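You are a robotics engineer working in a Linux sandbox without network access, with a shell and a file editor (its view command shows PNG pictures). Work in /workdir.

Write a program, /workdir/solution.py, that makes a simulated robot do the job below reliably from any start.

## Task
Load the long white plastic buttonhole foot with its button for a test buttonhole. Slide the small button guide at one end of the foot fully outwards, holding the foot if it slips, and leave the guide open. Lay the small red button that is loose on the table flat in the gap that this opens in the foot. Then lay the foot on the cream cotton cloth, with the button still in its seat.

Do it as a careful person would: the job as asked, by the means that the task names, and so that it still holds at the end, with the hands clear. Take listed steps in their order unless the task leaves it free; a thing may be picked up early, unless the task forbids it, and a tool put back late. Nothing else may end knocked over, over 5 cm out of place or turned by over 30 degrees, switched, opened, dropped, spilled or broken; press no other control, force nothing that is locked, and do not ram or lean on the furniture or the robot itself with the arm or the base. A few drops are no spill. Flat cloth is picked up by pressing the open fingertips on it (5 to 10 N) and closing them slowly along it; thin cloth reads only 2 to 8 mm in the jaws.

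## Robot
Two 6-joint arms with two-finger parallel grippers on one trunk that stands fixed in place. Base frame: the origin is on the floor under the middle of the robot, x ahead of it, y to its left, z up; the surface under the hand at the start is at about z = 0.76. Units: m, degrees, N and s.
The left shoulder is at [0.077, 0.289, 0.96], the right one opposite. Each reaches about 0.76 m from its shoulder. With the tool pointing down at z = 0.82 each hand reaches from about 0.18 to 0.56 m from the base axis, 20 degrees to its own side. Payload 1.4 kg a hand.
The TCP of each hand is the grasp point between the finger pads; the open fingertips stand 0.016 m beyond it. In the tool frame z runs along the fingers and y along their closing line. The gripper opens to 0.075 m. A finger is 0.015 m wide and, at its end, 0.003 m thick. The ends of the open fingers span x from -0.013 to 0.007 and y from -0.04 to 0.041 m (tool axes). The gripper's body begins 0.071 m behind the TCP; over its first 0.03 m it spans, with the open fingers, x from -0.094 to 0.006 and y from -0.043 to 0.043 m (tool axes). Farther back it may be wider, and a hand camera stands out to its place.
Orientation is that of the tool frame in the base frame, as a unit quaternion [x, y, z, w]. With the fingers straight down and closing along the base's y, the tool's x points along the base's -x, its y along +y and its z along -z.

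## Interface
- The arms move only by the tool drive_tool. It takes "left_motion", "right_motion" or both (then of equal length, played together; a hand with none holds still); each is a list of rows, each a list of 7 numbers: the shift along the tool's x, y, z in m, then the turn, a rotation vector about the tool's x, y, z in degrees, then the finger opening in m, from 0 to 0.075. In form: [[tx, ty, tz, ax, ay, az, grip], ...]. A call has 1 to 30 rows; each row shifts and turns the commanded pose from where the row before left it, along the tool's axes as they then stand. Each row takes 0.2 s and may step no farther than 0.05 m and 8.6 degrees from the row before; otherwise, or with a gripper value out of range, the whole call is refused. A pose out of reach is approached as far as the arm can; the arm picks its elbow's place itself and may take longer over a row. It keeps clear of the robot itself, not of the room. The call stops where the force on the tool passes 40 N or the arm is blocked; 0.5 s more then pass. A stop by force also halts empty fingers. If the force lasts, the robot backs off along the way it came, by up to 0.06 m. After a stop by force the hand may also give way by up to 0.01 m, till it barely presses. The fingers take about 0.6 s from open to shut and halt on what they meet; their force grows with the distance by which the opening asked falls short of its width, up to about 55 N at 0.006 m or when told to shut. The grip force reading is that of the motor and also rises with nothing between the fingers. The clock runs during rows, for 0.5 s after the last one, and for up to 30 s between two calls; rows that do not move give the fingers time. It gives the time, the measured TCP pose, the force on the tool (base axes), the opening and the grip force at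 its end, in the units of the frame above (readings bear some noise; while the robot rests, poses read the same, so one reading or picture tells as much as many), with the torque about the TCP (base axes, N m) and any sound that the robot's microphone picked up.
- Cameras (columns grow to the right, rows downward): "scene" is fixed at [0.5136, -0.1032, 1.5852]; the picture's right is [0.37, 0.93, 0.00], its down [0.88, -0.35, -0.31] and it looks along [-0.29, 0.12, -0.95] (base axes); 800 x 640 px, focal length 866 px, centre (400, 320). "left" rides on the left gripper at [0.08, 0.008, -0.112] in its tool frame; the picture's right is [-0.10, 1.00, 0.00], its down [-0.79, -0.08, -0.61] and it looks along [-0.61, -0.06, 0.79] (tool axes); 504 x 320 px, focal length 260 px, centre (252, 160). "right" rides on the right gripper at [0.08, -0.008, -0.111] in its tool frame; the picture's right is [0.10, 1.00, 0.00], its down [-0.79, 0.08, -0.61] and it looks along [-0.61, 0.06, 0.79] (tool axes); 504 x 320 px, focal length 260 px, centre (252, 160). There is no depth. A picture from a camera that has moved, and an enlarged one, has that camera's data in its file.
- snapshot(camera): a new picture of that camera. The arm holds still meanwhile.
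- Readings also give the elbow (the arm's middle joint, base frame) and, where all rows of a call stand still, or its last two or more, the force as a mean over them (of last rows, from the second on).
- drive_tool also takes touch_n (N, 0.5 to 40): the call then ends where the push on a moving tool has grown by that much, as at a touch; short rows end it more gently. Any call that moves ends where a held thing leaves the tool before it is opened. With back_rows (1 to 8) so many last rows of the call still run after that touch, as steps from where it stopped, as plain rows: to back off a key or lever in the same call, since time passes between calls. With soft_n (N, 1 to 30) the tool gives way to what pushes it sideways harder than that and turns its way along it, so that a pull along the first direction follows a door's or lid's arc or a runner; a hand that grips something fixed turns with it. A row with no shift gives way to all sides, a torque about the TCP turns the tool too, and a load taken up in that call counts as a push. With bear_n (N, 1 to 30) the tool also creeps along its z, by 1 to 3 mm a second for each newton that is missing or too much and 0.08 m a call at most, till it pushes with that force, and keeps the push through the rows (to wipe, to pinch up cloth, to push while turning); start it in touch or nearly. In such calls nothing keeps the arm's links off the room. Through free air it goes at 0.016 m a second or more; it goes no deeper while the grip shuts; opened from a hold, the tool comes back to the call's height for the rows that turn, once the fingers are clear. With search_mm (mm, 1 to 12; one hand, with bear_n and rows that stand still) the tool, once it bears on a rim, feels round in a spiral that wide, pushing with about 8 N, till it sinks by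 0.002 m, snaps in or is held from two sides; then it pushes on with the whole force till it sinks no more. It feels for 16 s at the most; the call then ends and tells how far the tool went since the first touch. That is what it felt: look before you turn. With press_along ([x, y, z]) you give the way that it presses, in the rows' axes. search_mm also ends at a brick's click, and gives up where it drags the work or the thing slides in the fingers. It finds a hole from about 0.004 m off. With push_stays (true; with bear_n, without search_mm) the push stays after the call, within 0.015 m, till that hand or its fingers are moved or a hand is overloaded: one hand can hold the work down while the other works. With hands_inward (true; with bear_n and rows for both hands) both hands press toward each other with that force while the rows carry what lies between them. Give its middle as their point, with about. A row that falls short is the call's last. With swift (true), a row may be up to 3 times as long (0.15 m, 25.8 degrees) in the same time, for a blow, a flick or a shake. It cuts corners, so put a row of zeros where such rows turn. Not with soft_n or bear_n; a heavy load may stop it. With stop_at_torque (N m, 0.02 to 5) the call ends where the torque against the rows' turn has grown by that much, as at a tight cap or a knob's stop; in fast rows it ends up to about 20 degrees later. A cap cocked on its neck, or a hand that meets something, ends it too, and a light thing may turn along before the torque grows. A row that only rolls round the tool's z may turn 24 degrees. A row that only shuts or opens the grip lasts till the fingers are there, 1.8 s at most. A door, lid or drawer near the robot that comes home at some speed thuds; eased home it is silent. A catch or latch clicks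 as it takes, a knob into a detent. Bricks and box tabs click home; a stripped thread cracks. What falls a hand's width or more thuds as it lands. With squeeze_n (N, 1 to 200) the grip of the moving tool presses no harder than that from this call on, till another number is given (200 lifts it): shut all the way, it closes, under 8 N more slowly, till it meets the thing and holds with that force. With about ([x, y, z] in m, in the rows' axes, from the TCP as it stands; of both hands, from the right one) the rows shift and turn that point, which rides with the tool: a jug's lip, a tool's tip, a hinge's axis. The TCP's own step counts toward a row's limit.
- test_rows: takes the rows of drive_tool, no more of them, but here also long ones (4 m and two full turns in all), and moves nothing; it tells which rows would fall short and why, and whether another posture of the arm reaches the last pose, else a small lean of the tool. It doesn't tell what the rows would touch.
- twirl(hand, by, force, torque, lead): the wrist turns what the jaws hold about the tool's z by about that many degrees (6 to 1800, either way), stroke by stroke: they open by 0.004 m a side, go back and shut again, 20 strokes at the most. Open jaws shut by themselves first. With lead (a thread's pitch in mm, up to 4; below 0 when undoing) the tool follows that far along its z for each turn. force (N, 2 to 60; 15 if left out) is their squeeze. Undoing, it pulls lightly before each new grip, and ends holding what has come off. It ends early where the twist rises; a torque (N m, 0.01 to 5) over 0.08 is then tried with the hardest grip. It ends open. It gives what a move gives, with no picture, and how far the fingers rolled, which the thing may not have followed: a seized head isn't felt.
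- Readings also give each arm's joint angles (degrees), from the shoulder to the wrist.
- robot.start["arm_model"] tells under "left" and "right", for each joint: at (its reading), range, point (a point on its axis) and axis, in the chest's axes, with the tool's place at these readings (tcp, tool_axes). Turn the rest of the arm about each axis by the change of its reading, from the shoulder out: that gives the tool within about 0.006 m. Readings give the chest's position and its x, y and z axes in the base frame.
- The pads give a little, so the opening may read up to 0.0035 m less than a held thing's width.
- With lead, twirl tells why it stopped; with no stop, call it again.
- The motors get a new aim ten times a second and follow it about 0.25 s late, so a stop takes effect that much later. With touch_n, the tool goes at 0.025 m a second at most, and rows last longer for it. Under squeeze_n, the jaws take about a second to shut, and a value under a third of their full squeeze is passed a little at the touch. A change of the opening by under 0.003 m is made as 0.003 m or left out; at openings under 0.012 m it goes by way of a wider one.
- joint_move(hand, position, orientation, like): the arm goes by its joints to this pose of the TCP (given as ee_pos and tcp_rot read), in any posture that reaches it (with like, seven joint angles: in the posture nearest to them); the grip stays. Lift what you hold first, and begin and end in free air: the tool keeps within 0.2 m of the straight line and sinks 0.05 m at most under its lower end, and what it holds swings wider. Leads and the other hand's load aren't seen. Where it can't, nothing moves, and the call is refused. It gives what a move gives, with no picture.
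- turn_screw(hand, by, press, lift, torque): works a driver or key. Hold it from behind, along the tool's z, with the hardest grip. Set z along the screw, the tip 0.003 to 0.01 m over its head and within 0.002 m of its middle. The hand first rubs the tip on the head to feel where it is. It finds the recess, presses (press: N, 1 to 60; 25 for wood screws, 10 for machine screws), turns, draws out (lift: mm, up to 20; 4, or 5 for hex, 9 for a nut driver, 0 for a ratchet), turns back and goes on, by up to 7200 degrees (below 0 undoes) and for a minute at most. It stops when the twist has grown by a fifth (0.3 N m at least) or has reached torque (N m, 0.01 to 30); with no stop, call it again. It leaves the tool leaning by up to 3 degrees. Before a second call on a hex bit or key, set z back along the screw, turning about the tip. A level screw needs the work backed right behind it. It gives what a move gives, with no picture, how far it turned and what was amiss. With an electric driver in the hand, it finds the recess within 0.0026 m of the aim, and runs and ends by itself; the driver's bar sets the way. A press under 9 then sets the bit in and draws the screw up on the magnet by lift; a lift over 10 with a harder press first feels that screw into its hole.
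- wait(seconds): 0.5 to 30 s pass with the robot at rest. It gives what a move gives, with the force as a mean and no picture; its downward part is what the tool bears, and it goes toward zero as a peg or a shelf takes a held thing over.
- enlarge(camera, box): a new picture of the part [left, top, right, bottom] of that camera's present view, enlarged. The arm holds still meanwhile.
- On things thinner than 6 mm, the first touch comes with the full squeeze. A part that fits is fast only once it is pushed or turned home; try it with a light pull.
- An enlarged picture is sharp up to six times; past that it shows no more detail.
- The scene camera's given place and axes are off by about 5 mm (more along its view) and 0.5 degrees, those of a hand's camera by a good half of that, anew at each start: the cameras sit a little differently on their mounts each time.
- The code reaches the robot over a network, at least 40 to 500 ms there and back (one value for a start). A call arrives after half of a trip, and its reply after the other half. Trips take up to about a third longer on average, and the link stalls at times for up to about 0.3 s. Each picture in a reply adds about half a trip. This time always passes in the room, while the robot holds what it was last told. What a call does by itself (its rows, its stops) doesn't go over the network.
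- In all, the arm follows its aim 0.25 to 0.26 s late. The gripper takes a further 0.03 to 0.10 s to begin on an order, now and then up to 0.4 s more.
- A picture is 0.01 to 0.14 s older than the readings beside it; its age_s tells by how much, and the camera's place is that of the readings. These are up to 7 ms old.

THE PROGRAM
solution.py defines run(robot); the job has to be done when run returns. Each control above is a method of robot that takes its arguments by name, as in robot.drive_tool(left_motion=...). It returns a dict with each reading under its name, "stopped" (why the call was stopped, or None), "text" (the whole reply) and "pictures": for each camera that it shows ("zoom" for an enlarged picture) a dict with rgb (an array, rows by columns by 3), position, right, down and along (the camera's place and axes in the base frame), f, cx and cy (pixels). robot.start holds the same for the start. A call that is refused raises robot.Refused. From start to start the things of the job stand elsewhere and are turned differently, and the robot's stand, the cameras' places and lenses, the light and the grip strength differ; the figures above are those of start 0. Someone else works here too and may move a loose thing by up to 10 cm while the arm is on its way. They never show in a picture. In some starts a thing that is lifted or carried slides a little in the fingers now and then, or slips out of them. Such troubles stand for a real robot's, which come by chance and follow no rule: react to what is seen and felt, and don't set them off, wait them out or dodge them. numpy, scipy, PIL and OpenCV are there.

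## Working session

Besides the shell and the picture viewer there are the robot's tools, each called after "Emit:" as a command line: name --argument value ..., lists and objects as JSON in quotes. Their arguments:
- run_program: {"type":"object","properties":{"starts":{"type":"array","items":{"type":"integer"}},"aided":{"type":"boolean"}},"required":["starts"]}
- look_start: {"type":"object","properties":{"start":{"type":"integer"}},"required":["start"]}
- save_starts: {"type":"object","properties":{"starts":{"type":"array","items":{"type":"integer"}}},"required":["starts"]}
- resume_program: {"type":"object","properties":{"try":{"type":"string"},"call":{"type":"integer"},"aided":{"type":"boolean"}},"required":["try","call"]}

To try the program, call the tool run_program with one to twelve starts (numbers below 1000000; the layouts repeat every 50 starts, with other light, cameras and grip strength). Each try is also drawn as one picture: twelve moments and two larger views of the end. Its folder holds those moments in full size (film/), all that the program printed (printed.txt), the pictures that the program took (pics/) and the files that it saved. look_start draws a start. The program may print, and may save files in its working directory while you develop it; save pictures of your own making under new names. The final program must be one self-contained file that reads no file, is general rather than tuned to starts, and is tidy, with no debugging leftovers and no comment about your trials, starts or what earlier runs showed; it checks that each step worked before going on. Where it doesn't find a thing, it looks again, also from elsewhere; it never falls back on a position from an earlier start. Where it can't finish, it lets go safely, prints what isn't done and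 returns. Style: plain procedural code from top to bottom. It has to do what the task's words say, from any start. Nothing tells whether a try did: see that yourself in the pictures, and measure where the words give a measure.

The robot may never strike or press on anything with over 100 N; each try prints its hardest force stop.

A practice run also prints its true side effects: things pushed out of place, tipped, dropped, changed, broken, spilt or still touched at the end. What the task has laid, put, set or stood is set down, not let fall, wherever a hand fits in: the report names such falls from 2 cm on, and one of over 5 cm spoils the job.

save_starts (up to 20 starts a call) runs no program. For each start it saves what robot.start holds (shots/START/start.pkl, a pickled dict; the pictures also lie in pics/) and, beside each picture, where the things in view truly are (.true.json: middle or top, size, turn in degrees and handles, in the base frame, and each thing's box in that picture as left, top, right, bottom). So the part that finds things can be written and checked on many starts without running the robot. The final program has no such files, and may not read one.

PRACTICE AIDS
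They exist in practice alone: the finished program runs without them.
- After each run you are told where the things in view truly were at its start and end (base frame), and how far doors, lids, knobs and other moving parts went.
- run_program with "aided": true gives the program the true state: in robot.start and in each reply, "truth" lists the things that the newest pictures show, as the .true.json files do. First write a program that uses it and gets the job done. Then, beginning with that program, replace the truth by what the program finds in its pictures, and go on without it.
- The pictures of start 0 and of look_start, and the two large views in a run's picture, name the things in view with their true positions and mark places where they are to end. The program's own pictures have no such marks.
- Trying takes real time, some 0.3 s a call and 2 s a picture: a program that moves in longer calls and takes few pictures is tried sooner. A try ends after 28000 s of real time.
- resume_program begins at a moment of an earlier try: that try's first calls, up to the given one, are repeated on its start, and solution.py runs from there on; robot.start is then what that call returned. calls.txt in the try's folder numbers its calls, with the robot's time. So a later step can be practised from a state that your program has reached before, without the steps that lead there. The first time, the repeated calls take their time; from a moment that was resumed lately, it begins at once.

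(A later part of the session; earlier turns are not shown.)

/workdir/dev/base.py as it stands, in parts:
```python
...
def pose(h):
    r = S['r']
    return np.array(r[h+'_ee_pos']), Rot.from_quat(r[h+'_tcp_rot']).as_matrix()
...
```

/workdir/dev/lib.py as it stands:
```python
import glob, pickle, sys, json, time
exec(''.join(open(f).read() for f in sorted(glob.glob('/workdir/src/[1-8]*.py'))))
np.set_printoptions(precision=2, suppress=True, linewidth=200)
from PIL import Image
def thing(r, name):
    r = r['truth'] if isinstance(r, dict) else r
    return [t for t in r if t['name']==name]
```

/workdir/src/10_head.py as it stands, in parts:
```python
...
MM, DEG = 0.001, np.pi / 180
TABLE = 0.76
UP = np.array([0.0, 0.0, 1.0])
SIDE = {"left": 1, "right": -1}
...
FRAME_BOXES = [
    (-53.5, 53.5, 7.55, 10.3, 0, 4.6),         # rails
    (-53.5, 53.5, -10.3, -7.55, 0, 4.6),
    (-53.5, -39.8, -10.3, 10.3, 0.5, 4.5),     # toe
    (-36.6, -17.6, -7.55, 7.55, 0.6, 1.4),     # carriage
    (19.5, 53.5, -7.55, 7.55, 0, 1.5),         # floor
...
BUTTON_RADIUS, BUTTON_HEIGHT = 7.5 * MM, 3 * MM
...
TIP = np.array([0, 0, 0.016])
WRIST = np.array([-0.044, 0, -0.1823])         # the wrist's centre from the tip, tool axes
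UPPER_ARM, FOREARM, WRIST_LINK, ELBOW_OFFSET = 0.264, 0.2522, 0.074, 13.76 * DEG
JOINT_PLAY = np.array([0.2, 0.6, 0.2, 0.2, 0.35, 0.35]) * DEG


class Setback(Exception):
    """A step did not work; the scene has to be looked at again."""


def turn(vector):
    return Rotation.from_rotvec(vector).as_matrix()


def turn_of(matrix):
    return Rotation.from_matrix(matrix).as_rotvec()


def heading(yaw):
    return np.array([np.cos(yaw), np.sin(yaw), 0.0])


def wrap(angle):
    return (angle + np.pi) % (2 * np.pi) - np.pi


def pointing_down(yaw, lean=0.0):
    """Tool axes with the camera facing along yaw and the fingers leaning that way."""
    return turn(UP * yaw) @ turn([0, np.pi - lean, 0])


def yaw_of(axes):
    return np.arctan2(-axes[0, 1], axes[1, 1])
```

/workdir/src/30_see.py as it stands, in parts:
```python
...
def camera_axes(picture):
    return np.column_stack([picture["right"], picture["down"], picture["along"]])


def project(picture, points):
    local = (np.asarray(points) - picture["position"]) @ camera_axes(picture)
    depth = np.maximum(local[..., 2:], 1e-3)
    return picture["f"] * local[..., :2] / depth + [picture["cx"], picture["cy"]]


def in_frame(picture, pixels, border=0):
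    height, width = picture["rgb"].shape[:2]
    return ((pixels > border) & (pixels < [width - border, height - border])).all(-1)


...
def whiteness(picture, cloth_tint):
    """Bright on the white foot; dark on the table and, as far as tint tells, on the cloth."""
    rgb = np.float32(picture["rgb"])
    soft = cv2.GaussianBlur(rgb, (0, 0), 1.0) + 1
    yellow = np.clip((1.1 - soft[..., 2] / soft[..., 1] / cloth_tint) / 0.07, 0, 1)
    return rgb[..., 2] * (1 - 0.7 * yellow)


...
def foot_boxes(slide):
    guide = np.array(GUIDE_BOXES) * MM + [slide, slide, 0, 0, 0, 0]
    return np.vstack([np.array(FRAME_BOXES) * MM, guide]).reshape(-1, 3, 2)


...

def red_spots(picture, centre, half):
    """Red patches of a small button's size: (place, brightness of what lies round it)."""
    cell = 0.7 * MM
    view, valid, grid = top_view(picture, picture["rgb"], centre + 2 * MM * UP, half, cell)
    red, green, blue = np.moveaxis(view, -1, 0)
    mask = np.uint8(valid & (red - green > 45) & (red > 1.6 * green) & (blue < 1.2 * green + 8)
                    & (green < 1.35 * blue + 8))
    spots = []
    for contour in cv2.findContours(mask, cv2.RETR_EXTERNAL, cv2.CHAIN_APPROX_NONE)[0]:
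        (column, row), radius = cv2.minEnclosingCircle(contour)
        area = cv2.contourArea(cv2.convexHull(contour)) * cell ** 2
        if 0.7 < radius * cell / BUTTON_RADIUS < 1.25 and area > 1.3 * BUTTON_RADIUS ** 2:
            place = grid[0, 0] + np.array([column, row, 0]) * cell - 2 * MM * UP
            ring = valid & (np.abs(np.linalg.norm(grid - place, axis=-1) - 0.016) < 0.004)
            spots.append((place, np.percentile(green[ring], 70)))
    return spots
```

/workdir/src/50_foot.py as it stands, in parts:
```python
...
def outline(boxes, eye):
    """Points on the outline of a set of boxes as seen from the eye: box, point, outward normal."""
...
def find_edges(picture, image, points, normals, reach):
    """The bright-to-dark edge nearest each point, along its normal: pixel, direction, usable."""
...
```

View /workdir/pics/a.png

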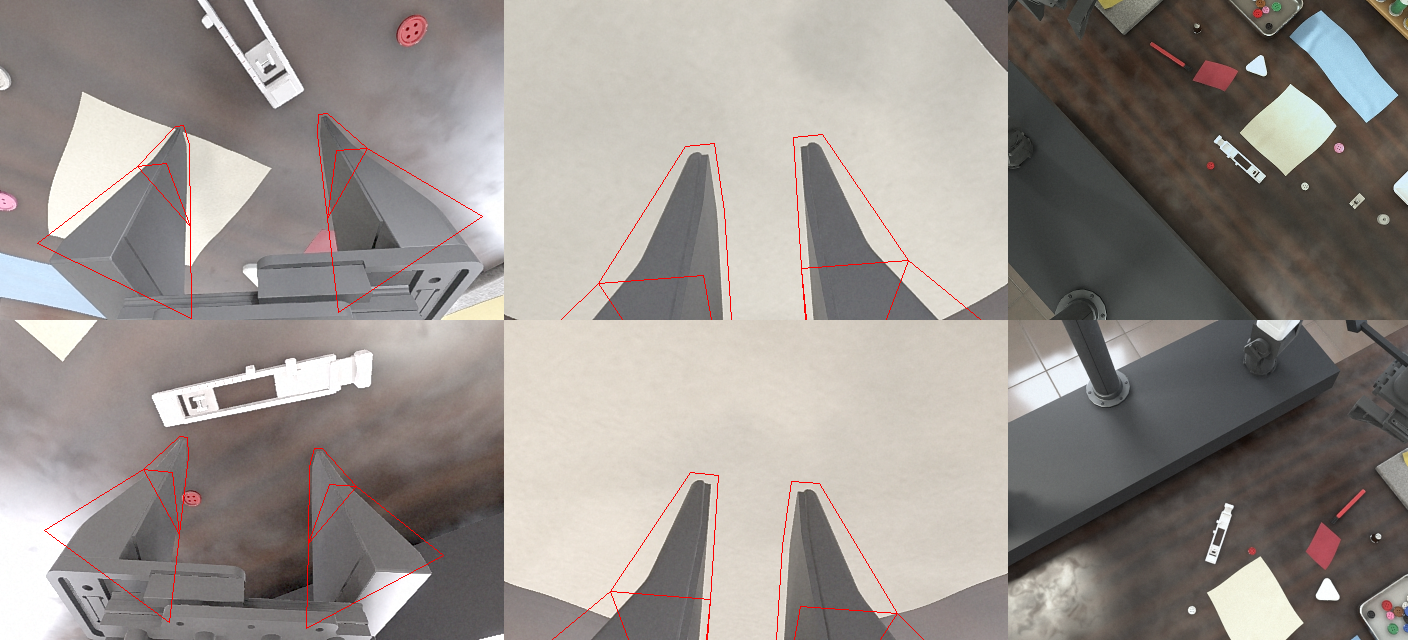

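```bash
cd /workdir; python - <<'E'
s=open('src/10_head.py').read()
s=s.replace('''JOINT_PLAY = np.array([0.2, 0.6, 0.2, 0.2, 0.35, 0.35]) * DEG
''','''JOINT_PLAY = np.array([0.2, 0.6, 0.2, 0.2, 0.35, 0.35]) * DEG
JOINT_STIFFNESS = np.array([80, 80, 80, 40, 10, 10])      # N m a radian
FINGER_CORNER = np.array([6.0, 2.76, -0.7]) * MM          # from the middle of its pad's end
FINGER_HULLS = [
    [(6.5, -1, 0.5), (6.5, 3.5, 0.5), (-6, -1, 0.5), (-6, 3.5, 0.5),
     (7.5, -1, -34), (7.5, 11, -34), (-36, -1, -34)],
    [(7.5, -1, -34), (7.5, 11, -34), (-36, -1, -34), (8, -1, -80), (8, 33, -76), (-65, -1, -68)],
]
CARRY_HEIGHT = 15 * MM
''')
open('src/10_head.py','w').write(s)
E
cat > src/20_arm.py <<'E'
# ---------------------------------------------------------------- moving an arm

def joints_for(name, tip, axes):
    """Base, shoulder, elbow, wrist pitch, wrist swing and roll angles for a pose."""
    wrist = tip + axes @ WRIST - [0.06, 0.3 * SIDE[name], 0.96]
    base = np.arctan2(wrist[1], wrist[0])
    out, along = heading(base), axes[:, 2]
    pitch = np.arctan2(-along[2], along @ out)
    far = wrist @ out - 0.02 - WRIST_LINK * np.cos(pitch)
    high = wrist[2] + WRIST_LINK * np.sin(pitch)
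    bend = np.arccos(np.clip((far ** 2 + high ** 2 - UPPER_ARM ** 2 - FOREARM ** 2)
                             / (2 * UPPER_ARM * FOREARM), -1, 1))
    shoulder = np.arctan2(far, high) - np.arctan2(FOREARM * np.sin(bend),
                                                  UPPER_ARM + FOREARM * np.cos(bend))
    elbow = bend + ELBOW_OFFSET
    unrolled = -np.sin(pitch) * out - np.cos(pitch) * UP
    return np.array([base, shoulder, elbow, pitch + np.pi / 2 - shoulder - elbow,
                     np.arcsin(along @ np.cross(UP, out)),
                     np.arctan2(np.cross(unrolled, axes[:, 0]) @ along, unrolled @ axes[:, 0])])


def pose_for(name, joints):
    base, shoulder, elbow, wrist_pitch, swing, roll = joints
    out = heading(base)
    forearm, pitch = shoulder + elbow - ELBOW_OFFSET, shoulder + elbow + wrist_pitch - np.pi / 2
    link = np.cos(pitch) * out - np.sin(pitch) * UP
    wrist = ([0.06, 0.3 * SIDE[name], 0.96] + 0.02 * out + WRIST_LINK * link
             + UPPER_ARM * (np.sin(shoulder) * out + np.cos(shoulder) * UP)
             + FOREARM * (np.sin(forearm) * out + np.cos(forearm) * UP))
    along = np.cos(swing) * link + np.sin(swing) * np.cross(UP, out)
    across = turn(along * roll) @ (-np.sin(pitch) * out - np.cos(pitch) * UP)
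    axes = np.column_stack([across, np.cross(along, across), along])
    return wrist - axes @ WRIST, axes


def outward(hand, place):
    """The heading from the arm's base to a place."""
    return np.arctan2(place[1] - 0.3 * SIDE[hand["name"]], place[0] - 0.06)


def take_reading(hand, reply):
    name = hand["name"]
    axes = Rotation.from_quat(reply[name + "_tcp_rot"]).as_matrix()
    hand["tip"], hand["read_axes"] = reply[name + "_ee_pos"] + axes @ TIP, axes
    hand["joints"] = joints_for(name, hand["tip"], axes)
    hand["gap"], hand["posture"] = reply[name + "_finger_gap"], reply[name + "_joint angles"]


def new_hand(robot, name):
    """All that is known of an arm. Skew, shift and mount are errors that are learnt by sight."""
    hand = {"robot": robot, "name": name, "grip": OPEN, "load": None, "astray": False,
            "skew": np.zeros(3), "skew_trust": np.eye(2) / (4 * DEG) ** 2,
            "shift": np.zeros(3), "calibrated": False}
    take_reading(hand, robot.start)
    hand["aim"] = hand["joints"]
    hand["lens"], axes = robot.snapshot(camera=name)["pictures"][name], hand["read_axes"]
    hand["mount"] = (axes.T @ (hand["lens"]["position"] - hand["tip"]),
                     axes.T @ camera_axes(hand["lens"]))
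    return hand


def skew_turn(hand, tip, axes):
    """The turn from the tool axes as read to the true ones; it is fixed in the arm's plane."""
    return turn(turn(UP * outward(hand, tip + axes @ WRIST)) @ hand["skew"])


def true_axes(hand):
    return skew_turn(hand, hand["tip"], hand["read_axes"]) @ hand["read_axes"]


def joints_to_reach(hand, tip, axes):
    return joints_for(hand["name"], tip, skew_turn(hand, tip, axes).T @ axes)


def leeway(hand, tip, axes):
    """What is left to the nearest limit: mm to full stretch or the trunk, degrees to a stop."""
    axes = skew_turn(hand, tip, axes).T @ axes
    _, _, elbow, pitch, swing, roll = joints_for(hand["name"], tip, axes)
    slack = (UPPER_ARM + FOREARM) * (1 - np.cos((elbow - ELBOW_OFFSET) / 2)) - 5 * MM
    return min(slack / MM, ((tip + axes @ WRIST)[0] - 0.25) / MM,
               3 * (86 - abs(pitch) / DEG), 60 - abs(swing) / DEG, 2 * (114 - abs(roll) / DEG))


def drive(hand, aims, grip=None, **options):
    """Play a list of joint aims as rows of tool steps."""
    name = hand["name"]
    hand["grip"] = hand["grip"] if grip is None else float(grip)
    for first in range(0, len(aims), 30):
        rows = []
        for aim in aims[first:first + 30]:
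            (tip0, axes0), (tip1, axes1) = pose_for(name, hand["aim"]), pose_for(name, aim)
            shift = axes0.T @ (tip1 - axes1 @ TIP - tip0) + TIP
            rows.append([*shift.tolist(), *(turn_of(axes0.T @ axes1) / DEG).tolist(), hand["grip"]])
            hand["aim"] = aim
        reply = hand["robot"].drive_tool(**{name + "_motion": rows}, **options)
        take_reading(hand, reply)
        if (reply["stopped"] or "out of reach" in reply["text"]
                or np.abs(hand["joints"] - hand["aim"]).max() > 8 * DEG):
            hand["aim"], hand["astray"] = hand["joints"], True
            raise Setback(f"the {name} arm stopped short: {reply['stopped'] or 'out of reach'}")


def straight_path(hand, tip, axes, step, angle_step):
    """Joint angles along a straight line, turning about the vertical the way the wrist allows."""
    tip0, axes0 = hand["tip"], true_axes(hand)
    start, end = joints_to_reach(hand, tip0, axes0), joints_to_reach(hand, tip, axes)
    by_joints = (end[0] - end[5]) - (start[0] - start[5])
    swing = by_joints + wrap(yaw_of(axes) - yaw_of(axes0) - by_joints)
    tilt = turn_of(axes0.T @ turn(-UP * swing) @ axes)
    count = int(max(2, np.linalg.norm(tip - tip0) / step + 1,
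                    (abs(swing) + np.linalg.norm(tilt)) / angle_step + 1))
    return [joints_to_reach(hand, tip0 + (tip - tip0) * t,
                            turn(UP * swing * t) @ axes0 @ turn(tilt * t))
            for t in np.linspace(0, 1, count + 1)]


def move(hand, tip, axes=None, grip=None, step=0.03, angle_step=6 * DEG):
    """Go straight to a pose. Each joint is aimed past its place by its frictional play."""
    axes = true_axes(hand) if axes is None else axes
    path = straight_path(hand, np.asarray(tip, float), axes, step, angle_step)
    lead, aims = hand["aim"] - path[0], []
    for before, after in zip(path, path[1:]):
        share = np.clip(np.abs(after - before) / (0.1 * DEG), 0, 1)
        wanted = lead + share * (np.sign(after - before) * JOINT_PLAY - lead)
        wanted = wanted.clip(-1.4 * JOINT_PLAY, 1.4 * JOINT_PLAY)
        lead = lead + np.clip(wanted - lead, -0.8 * DEG, 0.8 * DEG)
        aims.append(after + lead)
    drive(hand, aims, grip)


def tip_jacobian(hand):
    return np.column_stack([(pose_for(hand["name"], hand["joints"] + 1e-4 * unit)[0] - hand["tip"])
                            / 1e-4 for unit in np.eye(6)])


def is_near(hand, tip, level, upright):
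    miss = tip - hand["tip"]
    return np.hypot(*miss[:2]) < level and abs(miss[2]) < upright


def settle(hand, tip, level=0.8 * MM, upright=1.5 * MM, tries=8):
    """Trim the tip's place with base, shoulder and wrist till the readings agree with it."""
    used = [0, 1, 3]
    for _ in range(tries):
        if is_near(hand, tip, level, upright):
            return
        jacobian, aim = tip_jacobian(hand), hand["aim"].copy()
        for j, need in zip(used, np.linalg.solve(jacobian[:, used], tip - hand["tip"])):
            if abs(need) * np.linalg.norm(jacobian[:, j]) > (0.7 * upright if j == 1 else 0.3 * MM):
                way = np.sign(need)
                lead = np.clip(way * (aim[j] - hand["joints"][j]), 0.8 * JOINT_PLAY[j], 1.2 * DEG)
                aim[j] = hand["joints"][j] + 0.8 * need + way * lead
        drive(hand, [(hand["aim"] + aim) / 2, aim])


def press_down(hand, newtons):
    """Load the joints so that the tip presses straight down, beyond their friction."""
    torques = tip_jacobian(hand).T @ (-newtons * UP)
    aim = hand["aim"].copy()
    aim[1:4] = hand["joints"][1:4] + torques[1:4] / JOINT_STIFFNESS[1:4]
    aim[1:3] += np.sign(torques[1:3]) * JOINT_PLAY[1:3]
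    drive(hand, [hand["aim"] + (aim - hand["aim"]) * t for t in (0.3, 0.6, 1, 1)])


def relax(hand):
    """Take the load off the joints; friction keeps them where they are."""
    drive(hand, [(hand["aim"] + hand["joints"]) / 2, hand["joints"]])


def set_grip(hand, grip, squeeze=200):
    drive(hand, [hand["aim"]] * 4, grip, squeeze_n=squeeze)


def rise(hand, height, step=0.03):
    """Go straight up to a height over the table."""
    level = TABLE + hand["shift"][2] + height
    if hand["tip"][2] < level - 3 * MM:
        move(hand, [*hand["tip"][:2], level], step=step)


def park(hand):
    """Rise, then draw back to the arm's own side, out of the scene camera's view."""
    side = SIDE[hand["name"]]
    tip, axes = np.array([0.27, 0.38 * side, TABLE + 0.17]), pointing_down(side * 20 * DEG)
    if not is_near(hand, tip, 0.03, 0.03):
        rise(hand, 0.05)
        move(hand, tip, axes, OPEN)
    if hand["astray"]:
        take_reading(hand, hand["robot"].joint_move(
            hand=hand["name"], position=(tip - axes @ TIP).tolist(),
            orientation=Rotation.from_matrix(axes).as_quat().tolist(), like=list(hand["posture"])))
        hand["aim"], hand["astray"] = joints_for(hand["name"], tip, axes), False


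E
sed -i 's/^CARRY_HEIGHT = 15 \* MM/OPEN, CARRY_HEIGHT = 0.075, 15 * MM/' src/10_head.py
cat > src/40_close.py <<'E'
# ---------------------------------------------------------------- close looks

def enlarge(robot, camera, whole, points, border):
    """An enlarged picture round some points, as placed by a whole picture of that camera."""
    size = np.array(whole["rgb"].shape[1::-1])
    pixels = project(whole, points).clip(0, size)
    low, high = pixels.min(0) - border, pixels.max(0) + border
    span = np.round(size * np.clip(((high - low) / size).max(), 1 / 6, 1))
    corner = np.clip(np.round((low + high - span) / 2), 0, size - span)
    box = [int(value) for value in (*corner, *(corner + span))]
    return dict(robot.enlarge(camera=camera, box=box)["pictures"]["zoom"])


def placed(picture, tip, axes, mount):
    """The picture with the camera's place that follows from a tool pose and a mount."""
    right, down, along = (axes @ mount[1]).T
    return dict(picture, position=tip + axes @ mount[0], right=right, down=down, along=along)


def rays(picture, pixels):
    flat = (np.asarray(pixels, float) - [picture["cx"], picture["cy"]]) / picture["f"]
    return np.concatenate([flat, np.ones_like(flat[..., :1])], -1) @ camera_axes(picture).T


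def hand_picture(hand, round_about=None):
    """A new picture of the hand's camera, whole or enlarged, with the gripper marked as hidden."""
    robot, name, tip, axes = hand["robot"], hand["name"], hand["tip"], true_axes(hand)
    if round_about is None:
        picture = robot.snapshot(camera=name)["pictures"][name]
    else:
        whole = placed(hand["lens"], tip, axes, hand["mount"])
        picture = enlarge(robot, name, whole, [round_about], 36)
    picture = placed(picture, tip, axes, hand["mount"])
    hidden = np.zeros(picture["rgb"].shape[:2], np.uint8)
    hidden[max(0, int(picture["cy"] + 0.3 * picture["f"])):] = 1
    for side, hull in itertools.product((-1, 1), FINGER_HULLS):
        corners = (np.array(hull) * MM + [0, hand["gap"] / 2, 0]) * [1, side, 1]
        pixels = project(picture, tip + corners @ axes.T)
        cv2.fillConvexPoly(hidden, cv2.convexHull(np.int32(pixels)), 1)
    return dict(picture, hidden=hidden)


def fingertip_corners(picture, gap):
    """Where each finger's outer edge meets its end, in a picture placed in the tool's frame."""
    grey = cv2.GaussianBlur(cv2.resize(np.float32(picture["rgb"][..., 1]), None, fx=3, fy=3,
                                       interpolation=cv2.INTER_CUBIC), (0, 0), 1.5)
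    dark = np.uint8(grey < (np.percentile(grey, 3) + np.percentile(grey, 65)) / 2)
    outlines = cv2.findContours(dark, cv2.RETR_LIST, cv2.CHAIN_APPROX_NONE)[0]
    pixels = (np.vstack(outlines)[:, 0] + 0.5) / 3
    ray = rays(picture, pixels[in_frame(picture, pixels, 2)])
    edge = picture["position"] + ray * (FINGER_CORNER[0] - picture["position"][0]) / ray[:, :1]
    corners = []
    for side in (-1, 1):
        out, along = side * edge[:, 1] - gap / 2 - FINGER_CORNER[1], edge[:, 2]
        near = (np.abs(out) < min(0.012, gap / 2 + 0.002)) & (np.abs(along) < 0.022)
        if near.sum() < 100:
            return None
        end = along[near].max()
        apex = out[near & (along > end - 0.5 * MM)].mean()
        flank = ((out > apex) & (out < apex + 7 * MM)
                 & (along < end - 4 * MM) & (along > end - 16 * MM))
        if flank.sum() < 50 or end > 0.018:
            return None
        line = np.polyfit(along[flank] - end, out[flank], 1)
        if np.std(np.polyval(line, along[flank] - end) - out[flank]) > 0.1 * MM:
            return None
        corners.append([FINGER_CORNER[0], side * (gap / 2 + FINGER_CORNER[1] + line[1]), end])
    return project(picture, corners)


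def fit_mount(hand, sightings):
    """The camera's place on the hand from (picture, gap, fingertip corners), or None."""
    def mount(change):
        return hand["mount"][0] + change[:3] * MM, hand["mount"][1] @ turn(change[3:] * DEG)

    def misses(change):
        found = [change[:3] / 5, change[3:] / 0.4]
        for picture, gap, pixels in sightings:
            corners = (FINGER_CORNER + [0, gap / 2, 0]) * [[1, -1, 1], [1, 1, 1]]
            in_tool = placed(picture, np.zeros(3), np.eye(3), mount(change))
            found.append((project(in_tool, corners) - pixels).ravel() / 0.3)
        return np.concatenate(found)

    result = least_squares(misses, np.zeros(6))
    return mount(result.x) if np.abs(result.fun).max() < 4 else None


E
cat >> src/50_foot.py <<'E'


def on_foot(foot, points):
    """Points of the foot's own frame in the base frame."""
    return foot["at"] + np.asarray(points) @ turn(UP * foot["yaw"]).T


def in_foot(foot, point):
    return turn(-UP * foot["yaw"]) @ (point - foot["at"])


def fit_foot(picture, tint, foot, pivot, tilt_trust, doubt):
    """Fit the foot's outline to a picture, from a guess whose height and slide are off by doubt.

    The picture may be tilted about the pivot. The result tells that tilt, how far it can be
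    trusted, and the share of the outline of the frame and of the guide that the picture bears out.
    """
    image = edge_image(picture, tint)
    picture = dict(picture, hidden=picture.get("hidden", 0) | cv2.dilate(red_mask(picture["rgb"]),
                                                                         np.ones((7, 7))))
    guess = np.array([*foot["at"], foot["yaw"], foot["slide"], 0, 0, 0])
    weights = np.diag(1 / np.array([0.01, 0.01, doubt, 3 * DEG, doubt, 1, 1, 0.15]))
    weights[5:7, 5:7] = np.linalg.cholesky(tilt_trust).T

    def axes_and_origin(state):
        tilt = turn([*state[5:7], 0])
        return tilt @ turn(UP * state[3]), pivot + tilt @ (state[:3] - pivot)

    def misses(state):
        axes, origin = axes_and_origin(state)
        moved = points + np.outer(on_guide, [state[4] - slide, 0, 0])
        return ((project(picture, moved @ axes.T + origin) - edges) * across).sum(1) + state[7]

    state = guess
    for reach in np.array([3, 2, 1, 0.7]) * MM:
        (axes, origin), slide = axes_and_origin(state), state[4]
        box, points, normals = outline(foot_boxes(slide), axes.T @ (picture["position"] - origin))
        on_guide = box >= len(FRAME_BOXES)
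        edges, across, visible, sharp = find_edges(picture, image, points @ axes.T + origin,
                                                   normals @ axes.T, reach)
        if (visible & sharp).sum() < 40:
            return None
        scale = picture["f"] / np.linalg.norm(picture["position"] - origin)
        for _ in range(2):
            weight = visible * sharp / (1 + (misses(state) / (0.3 * reach * scale)) ** 2) ** 0.5
            result = least_squares(
                lambda s: np.r_[misses(s) * weight / (0.8 * MM * scale), weights @ (s - guess)],
                state, x_scale=[MM, MM, MM, DEG, MM, DEG, DEG, 0.3], max_nfev=8)
            state = result.x
    borne = sharp & (np.abs(misses(state)) < 0.5 * MM * scale)
    shares = [(borne & part).sum() / max(part.sum(), 20)
              for part in (visible & ~on_guide, visible & on_guide)]
    spread = np.linalg.inv(result.jac.T @ result.jac)[5:7, 5:7]
    return {"at": state[:3], "yaw": state[3], "slide": state[4], "tilt": np.r_[state[5:7], 0],
            "tilt_trust": np.linalg.inv(spread + np.eye(2) * (0.5 * DEG) ** 2),
            "frame_share": shares[0], "guide_share": shares[1]}


def fit_button(picture, guess, doubt):
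    """Fit the button's outline to the red patch nearest a guess of its underside's middle.

    Its height is off by doubt. Gives its place, or None if there is no such patch.
    """
    outlines = [contour[:, 0] + 0.5 for contour in cv2.findContours(
        red_mask(picture["rgb"]), cv2.RETR_EXTERNAL, cv2.CHAIN_APPROX_NONE)[0]]
    radius = BUTTON_RADIUS * picture["f"] / np.linalg.norm(guess - picture["position"])
    outlines = [o for o in outlines if 0.6 < cv2.minEnclosingCircle(np.float32(o))[1] / radius < 1.4]
    if not outlines:
        return None
    patch = min(outlines, key=lambda o: np.linalg.norm(o.mean(0) - project(picture, guess)))
    ways = np.array([heading(angle) for angle in np.arange(0, 360, 5) * DEG])
    rims = np.vstack([ways * BUTTON_RADIUS + UP * share * BUTTON_HEIGHT for share in (0.1, 0.9)])
    extents = (patch @ ways[:, :2].T).max(0) + 0.5

    def misses(place):
        return ((project(picture, place + rims) @ ways[:, :2].T).max(0) - extents) / radius

    ray = rays(picture, patch.mean(0))
    start = picture["position"] + ray * (guess[2] - picture["position"][2]) / ray[2]
    place = least_squares(lambda p: np.r_[misses(p) / 0.03, (p[2] - guess[2]) / doubt],
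                          start, loss="soft_l1", x_scale=MM).x
    return place if np.percentile(np.abs(misses(place)), 70) < 0.07 else None


E
python - <<'E'
s=open('/workdir/src/30_see.py').read()
s=s.replace('''def red_spots(picture''','''def edge_image(picture, cloth_tint):
    """An image in which the foot's edges lie true: its blue, less where the cloth's tint shows."""
    return whiteness(picture, cloth_tint)


def red_mask(rgb):
    red, green, blue = np.moveaxis(cv2.GaussianBlur(np.float32(rgb), (0, 0), 0.8), -1, 0)
    return np.uint8((red - green > 45) & (red > 1.6 * green) & (blue < 1.2 * green + 8)
                    & (green < 1.35 * blue + 8))


def red_spots(picture''')
s=s.replace('''    red, green, blue = np.moveaxis(view, -1, 0)
    mask = np.uint8(valid & (red - green > 45) & (red > 1.6 * green) & (blue < 1.2 * green + 8)
                    & (green < 1.35 * blue + 8))
    spots = []
    for contour in cv2.findContours(mask,''','''    spots = []
    for contour in cv2.findContours(red_mask(view) * valid,''')
s=s.replace("np.percentile(green[ring], 70)","np.percentile(view[ring, 1], 70)")
open('/workdir/src/30_see.py','w').write(s)
E
cat > dev/t.py <<'E'
exec(open('dev/lib.py').read())
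V=pickle.load(open('dev/views.pkl','rb'))
ims=[]
for k,v in enumerate(V):
    s,h,pic,x,c,yaw,m,res=v
    if k%9==0: h0=dict(skew=np.zeros(3),trust=np.eye(2)/(4*DEG)**2)
    o=''
    for mode in (0,1):
        edge_image=[lambda p,t:np.float32(p['rgb'][...,2]),whiteness][mode]
        t=time.time()
        f=fit_foot(dict(pic,hidden=np.zeros((320,504),np.uint8)),0.88,dict(at=x[:3]+[0.001,-0.001,0.002],yaw=x[5]+0.01,slide=0.001),h['tip'],h0['trust'],0.008)
        o+=' | %s sl %.2f tilt %s sd %s sh %.2f %.2f'%((f['at']-c)*1000,f['slide']*1000,f['tilt'][:2]/DEG,np.sqrt(np.diag(np.linalg.inv(f['tilt_trust'])))/DEG,f['frame_share'],f['guide_share'])
    if k%9 in (0,1,2,3,6): print(s,h['name'][0],o)
print(time.time()-t)
E
python dev/t.py
```

```text
20 l  | [ -8.9  -13.95   6.57] sl -0.47 tilt [-2.77 -1.77] sd [0.94 1.19] sh 0.96 0.99 | [ -8.89 -13.95   6.57] sl -0.47 tilt [-2.76 -1.76] sd [0.94 1.19] sh 0.96 0.99
20 l  | [-10.72 -12.05   5.32] sl -0.30 tilt [-3.81 -2.93] sd [1.   1.22] sh 0.95 0.93 | [-10.71 -12.04   5.31] sl -0.30 tilt [-3.82 -2.93] sd [1.   1.22] sh 0.96 0.93
20 l  | [ -7.91 -12.56   4.03] sl -0.33 tilt [-3.54 -1.66] sd [0.95 1.09] sh 0.88 0.64 | [ -7.91 -12.57   4.02] sl -0.33 tilt [-3.53 -1.65] sd [0.95 1.09] sh 0.88 0.64
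20 l  | [ -1.53 -11.25   5.72] sl 1.00 tilt [-4.4  -0.22] sd [1.19 1.55] sh 0.97 0.00 | [ -1.53 -11.25   5.73] sl 1.00 tilt [-4.4  -0.21] sd [1.19 1.55] sh 0.97 0.00
20 l  | [-13.4  -10.97   6.25] sl -0.36 tilt [-3.45 -0.33] sd [0.98 1.34] sh 0.97 1.00 | [-13.4  -10.97   6.25] sl -0.36 tilt [-3.45 -0.34] sd [0.98 1.34] sh 0.97 1.00
20 r  | [-3.74  3.78  3.52] sl 1.00 tilt [-0.99  2.45] sd [0.93 1.09] sh 0.99 0.00 | [-3.73  3.78  3.49] sl 1.00 tilt [-0.96  2.49] sd [0.93 1.1 ] sh 0.99 0.00
20 r  | [-3.51  5.03  6.01] sl 0.01 tilt [-1.59  0.14] sd [0.91 1.08] sh 0.96 0.60 | [-3.44  5.04  5.98] sl 0.03 tilt [-1.59  0.19] sd [0.91 1.08] sh 0.96 0.60
20 r  | [-2.45  3.31  5.76] sl 0.14 tilt [-1.08 -0.14] sd [0.77 1.05] sh 0.99 0.55 | [-2.44  3.31  5.72] sl 0.14 tilt [-1.06 -0.12] sd [0.77 1.05] sh 0.99 0.55
20 r  | [-3.31  0.72  3.55] sl -0.15 tilt [0.93 1.03] sd [0.79 0.93] sh 0.96 1.00 | [-3.35  0.74  3.51] sl -0.16 tilt [0.87 0.94] sd [0.79 0.93] sh 0.96 1.00
20 r  | [0.53 3.08 2.07] sl -0.09 tilt [-0.09 -0.26] sd [0.74 1.01] sh 0.90 0.96 | [0.54 3.09 2.07] sl -0.09 tilt [-0.1  -0.24] sd [0.74 1.01] sh 0.90 0.96
4 l  | [ -2.76 -14.03   4.64] sl -0.05 tilt [-0.95 -4.49] sd [0.82 1.47] sh 0.97 0.50 | [ -2.91 -14.02   5.13] sl -0.18 tilt [-0.84 -5.07] sd [0.78 1.13] sh 0.97 0.45
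4 l  | [ -3.13 -14.71   4.7 ] sl 0.07 tilt [-0.7  -3.67] sd [0.74 1.23] sh 0.99 0.93 | [ -3.29 -14.9    4.76] sl 0.11 tilt [-0.58 -3.81] sd [0.77 1.29] sh 0.94 0.89
4 l  | [ -2.96 -14.33   4.12] sl 0.17 tilt [-1.59 -4.46] sd [0.67 1.24] sh 0.81 0.94 | [ -2.99 -14.4    3.95] sl 0.27 tilt [-1.72 -4.75] sd [0.69 1.26] sh 0.81 0.91
4 l  | [ -0.56 -10.82   4.4 ] sl -0.51 tilt [-1.25 -4.67] sd [1.15 1.37] sh 0.88 0.98 | [ -0.58 -10.91   4.37] sl -0.48 tilt [-1.02 -4.99] sd [1.18 1.4 ] sh 0.89 0.95
4 l  | [ -3.74 -17.5    7.36] sl 0.76 tilt [-4.33  1.72] sd [0.77 1.37] sh 0.80 0.86 | [ -3.8  -17.45   7.36] sl 0.74 tilt [-4.39  1.51] sd [0.77 1.35] sh 0.80 0.86
4 r  | [-3.22  4.79  5.84] sl -0.43 tilt [ 0.01 -1.78] sd [0.9  1.36] sh 0.91 0.84 | [-3.22  4.79  5.86] sl -0.43 tilt [ 0.01 -1.81] sd [0.9  1.36] sh 0.91 0.82
4 r  | [-4.89  2.64  4.86] sl -0.11 tilt [ 0.66 -2.7 ] sd [0.92 1.28] sh 0.97 0.88 | [-4.94  2.66  4.87] sl -0.11 tilt [ 0.65 -2.74] sd [0.92 1.28] sh 0.97 0.88
4 r  | [-1.32  3.07  4.44] sl -0.26 tilt [ 1.05 -2.63] sd [0.88 1.33] sh 0.81 0.41 | [-1.32  3.07  4.45] sl -0.26 tilt [ 1.06 -2.63] sd [0.88 1.33] sh 0.82 0.42
4 r  | [-1.07  3.35  6.74] sl -0.30 tilt [0.09 2.14] sd [0.96 1.41] sh 0.89 1.00 | [-0.85  3.5   6.99] sl -0.25 tilt [-0.07  2.93] sd [0.98 1.42] sh 0.91 0.91
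4 r  | [0.92 2.59 2.98] sl 1.00 tilt [ 0.41 -2.38] sd [0.92 1.43] sh 0.92 0.00 | [0.91 2.61 2.99] sl 1.00 tilt [ 0.4 -2.4] sd [0.92 1.44] sh 0.92 0.00
28 l  | [ -8.42 -17.01   0.44] sl 0.07 tilt [-2.65 -0.36] sd [1.22 1.15] sh 0.97 0.30 | [ -8.46 -17.07   0.58] sl 0.07 tilt [-2.4  -0.47] sd [1.22 1.13] sh 0.98 0.30
28 l  | [ -6.51 -16.77   2.98] sl -0.22 tilt [-1.52 -0.72] sd [1.23 1.27] sh 0.97 0.60 | [ -6.68 -17.05   3.19] sl -0.28 tilt [-1.27 -0.83] sd [1.23 1.26] sh 0.97 0.55
28 l  | [ -7.49 -15.53   2.24] sl 0.06 tilt [-2.58 -1.02] sd [1.07 1.09] sh 0.98 0.65 | [ -7.55 -15.51   2.46] sl 0.03 tilt [-2.39 -1.1 ] sd [1.07 1.08] sh 0.99 0.65
28 l  | [ -0.03 -12.72   3.81] sl -0.35 tilt [-2.76 -2.05] sd [0.78 0.94] sh 0.94 0.99 | [ -0.09 -12.69   3.82] sl -0.27 tilt [-2.72 -2.29] sd [0.78 0.92] sh 0.95 0.99
28 l  | [-11.61 -13.82   2.01] sl -0.24 tilt [-4.58 -0.14] sd [0.82 0.84] sh 0.99 1.00 | [-11.71 -13.72   2.01] sl -0.19 tilt [-4.72 -0.34] sd [0.8  0.84] sh 1.00 0.99
28 r  | [-4.82  5.84  4.03] sl -0.20 tilt [ 2.13 -0.59] sd [0.85 0.96] sh 0.87 0.96 | [-4.84  5.85  4.07] sl -0.12 tilt [ 2.23 -0.78] sd [0.85 0.97] sh 0.86 0.95
28 r  | [-5.64  4.56  3.42] sl 0.21 tilt [ 2.3 -1.3] sd [1.1  1.11] sh 0.83 0.80 | [-6.21  4.52  3.45] sl 0.37 tilt [ 2.38 -1.78] sd [1.12 1.13] sh 0.82 0.74
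28 r  | [-4.58  5.42  3.58] sl -1.21 tilt [2.42 0.36] sd [0.84 0.93] sh 0.93 0.60 | [-4.56  5.45  3.56] sl -1.20 tilt [2.37 0.39] sd [0.84 0.92] sh 0.92 0.66
28 r  | [-6.37  4.86  5.24] sl -0.53 tilt [ 0.51 -0.86] sd [1.21 1.46] sh 0.99 1.00 | [-6.47  4.77  5.23] sl -0.52 tilt [ 0.67 -1.13] sd [1.21 1.47] sh 0.99 1.00
28 r  | [1.9  4.98 5.5 ] sl 1.00 tilt [3.37 2.2 ] sd [1.6  1.56] sh 1.00 0.00 | [1.87 5.16 5.64] sl 1.00 tilt [3.21 2.21] sd [1.61 1.57] sh 1.00 0.00
0.08479022979736328
```

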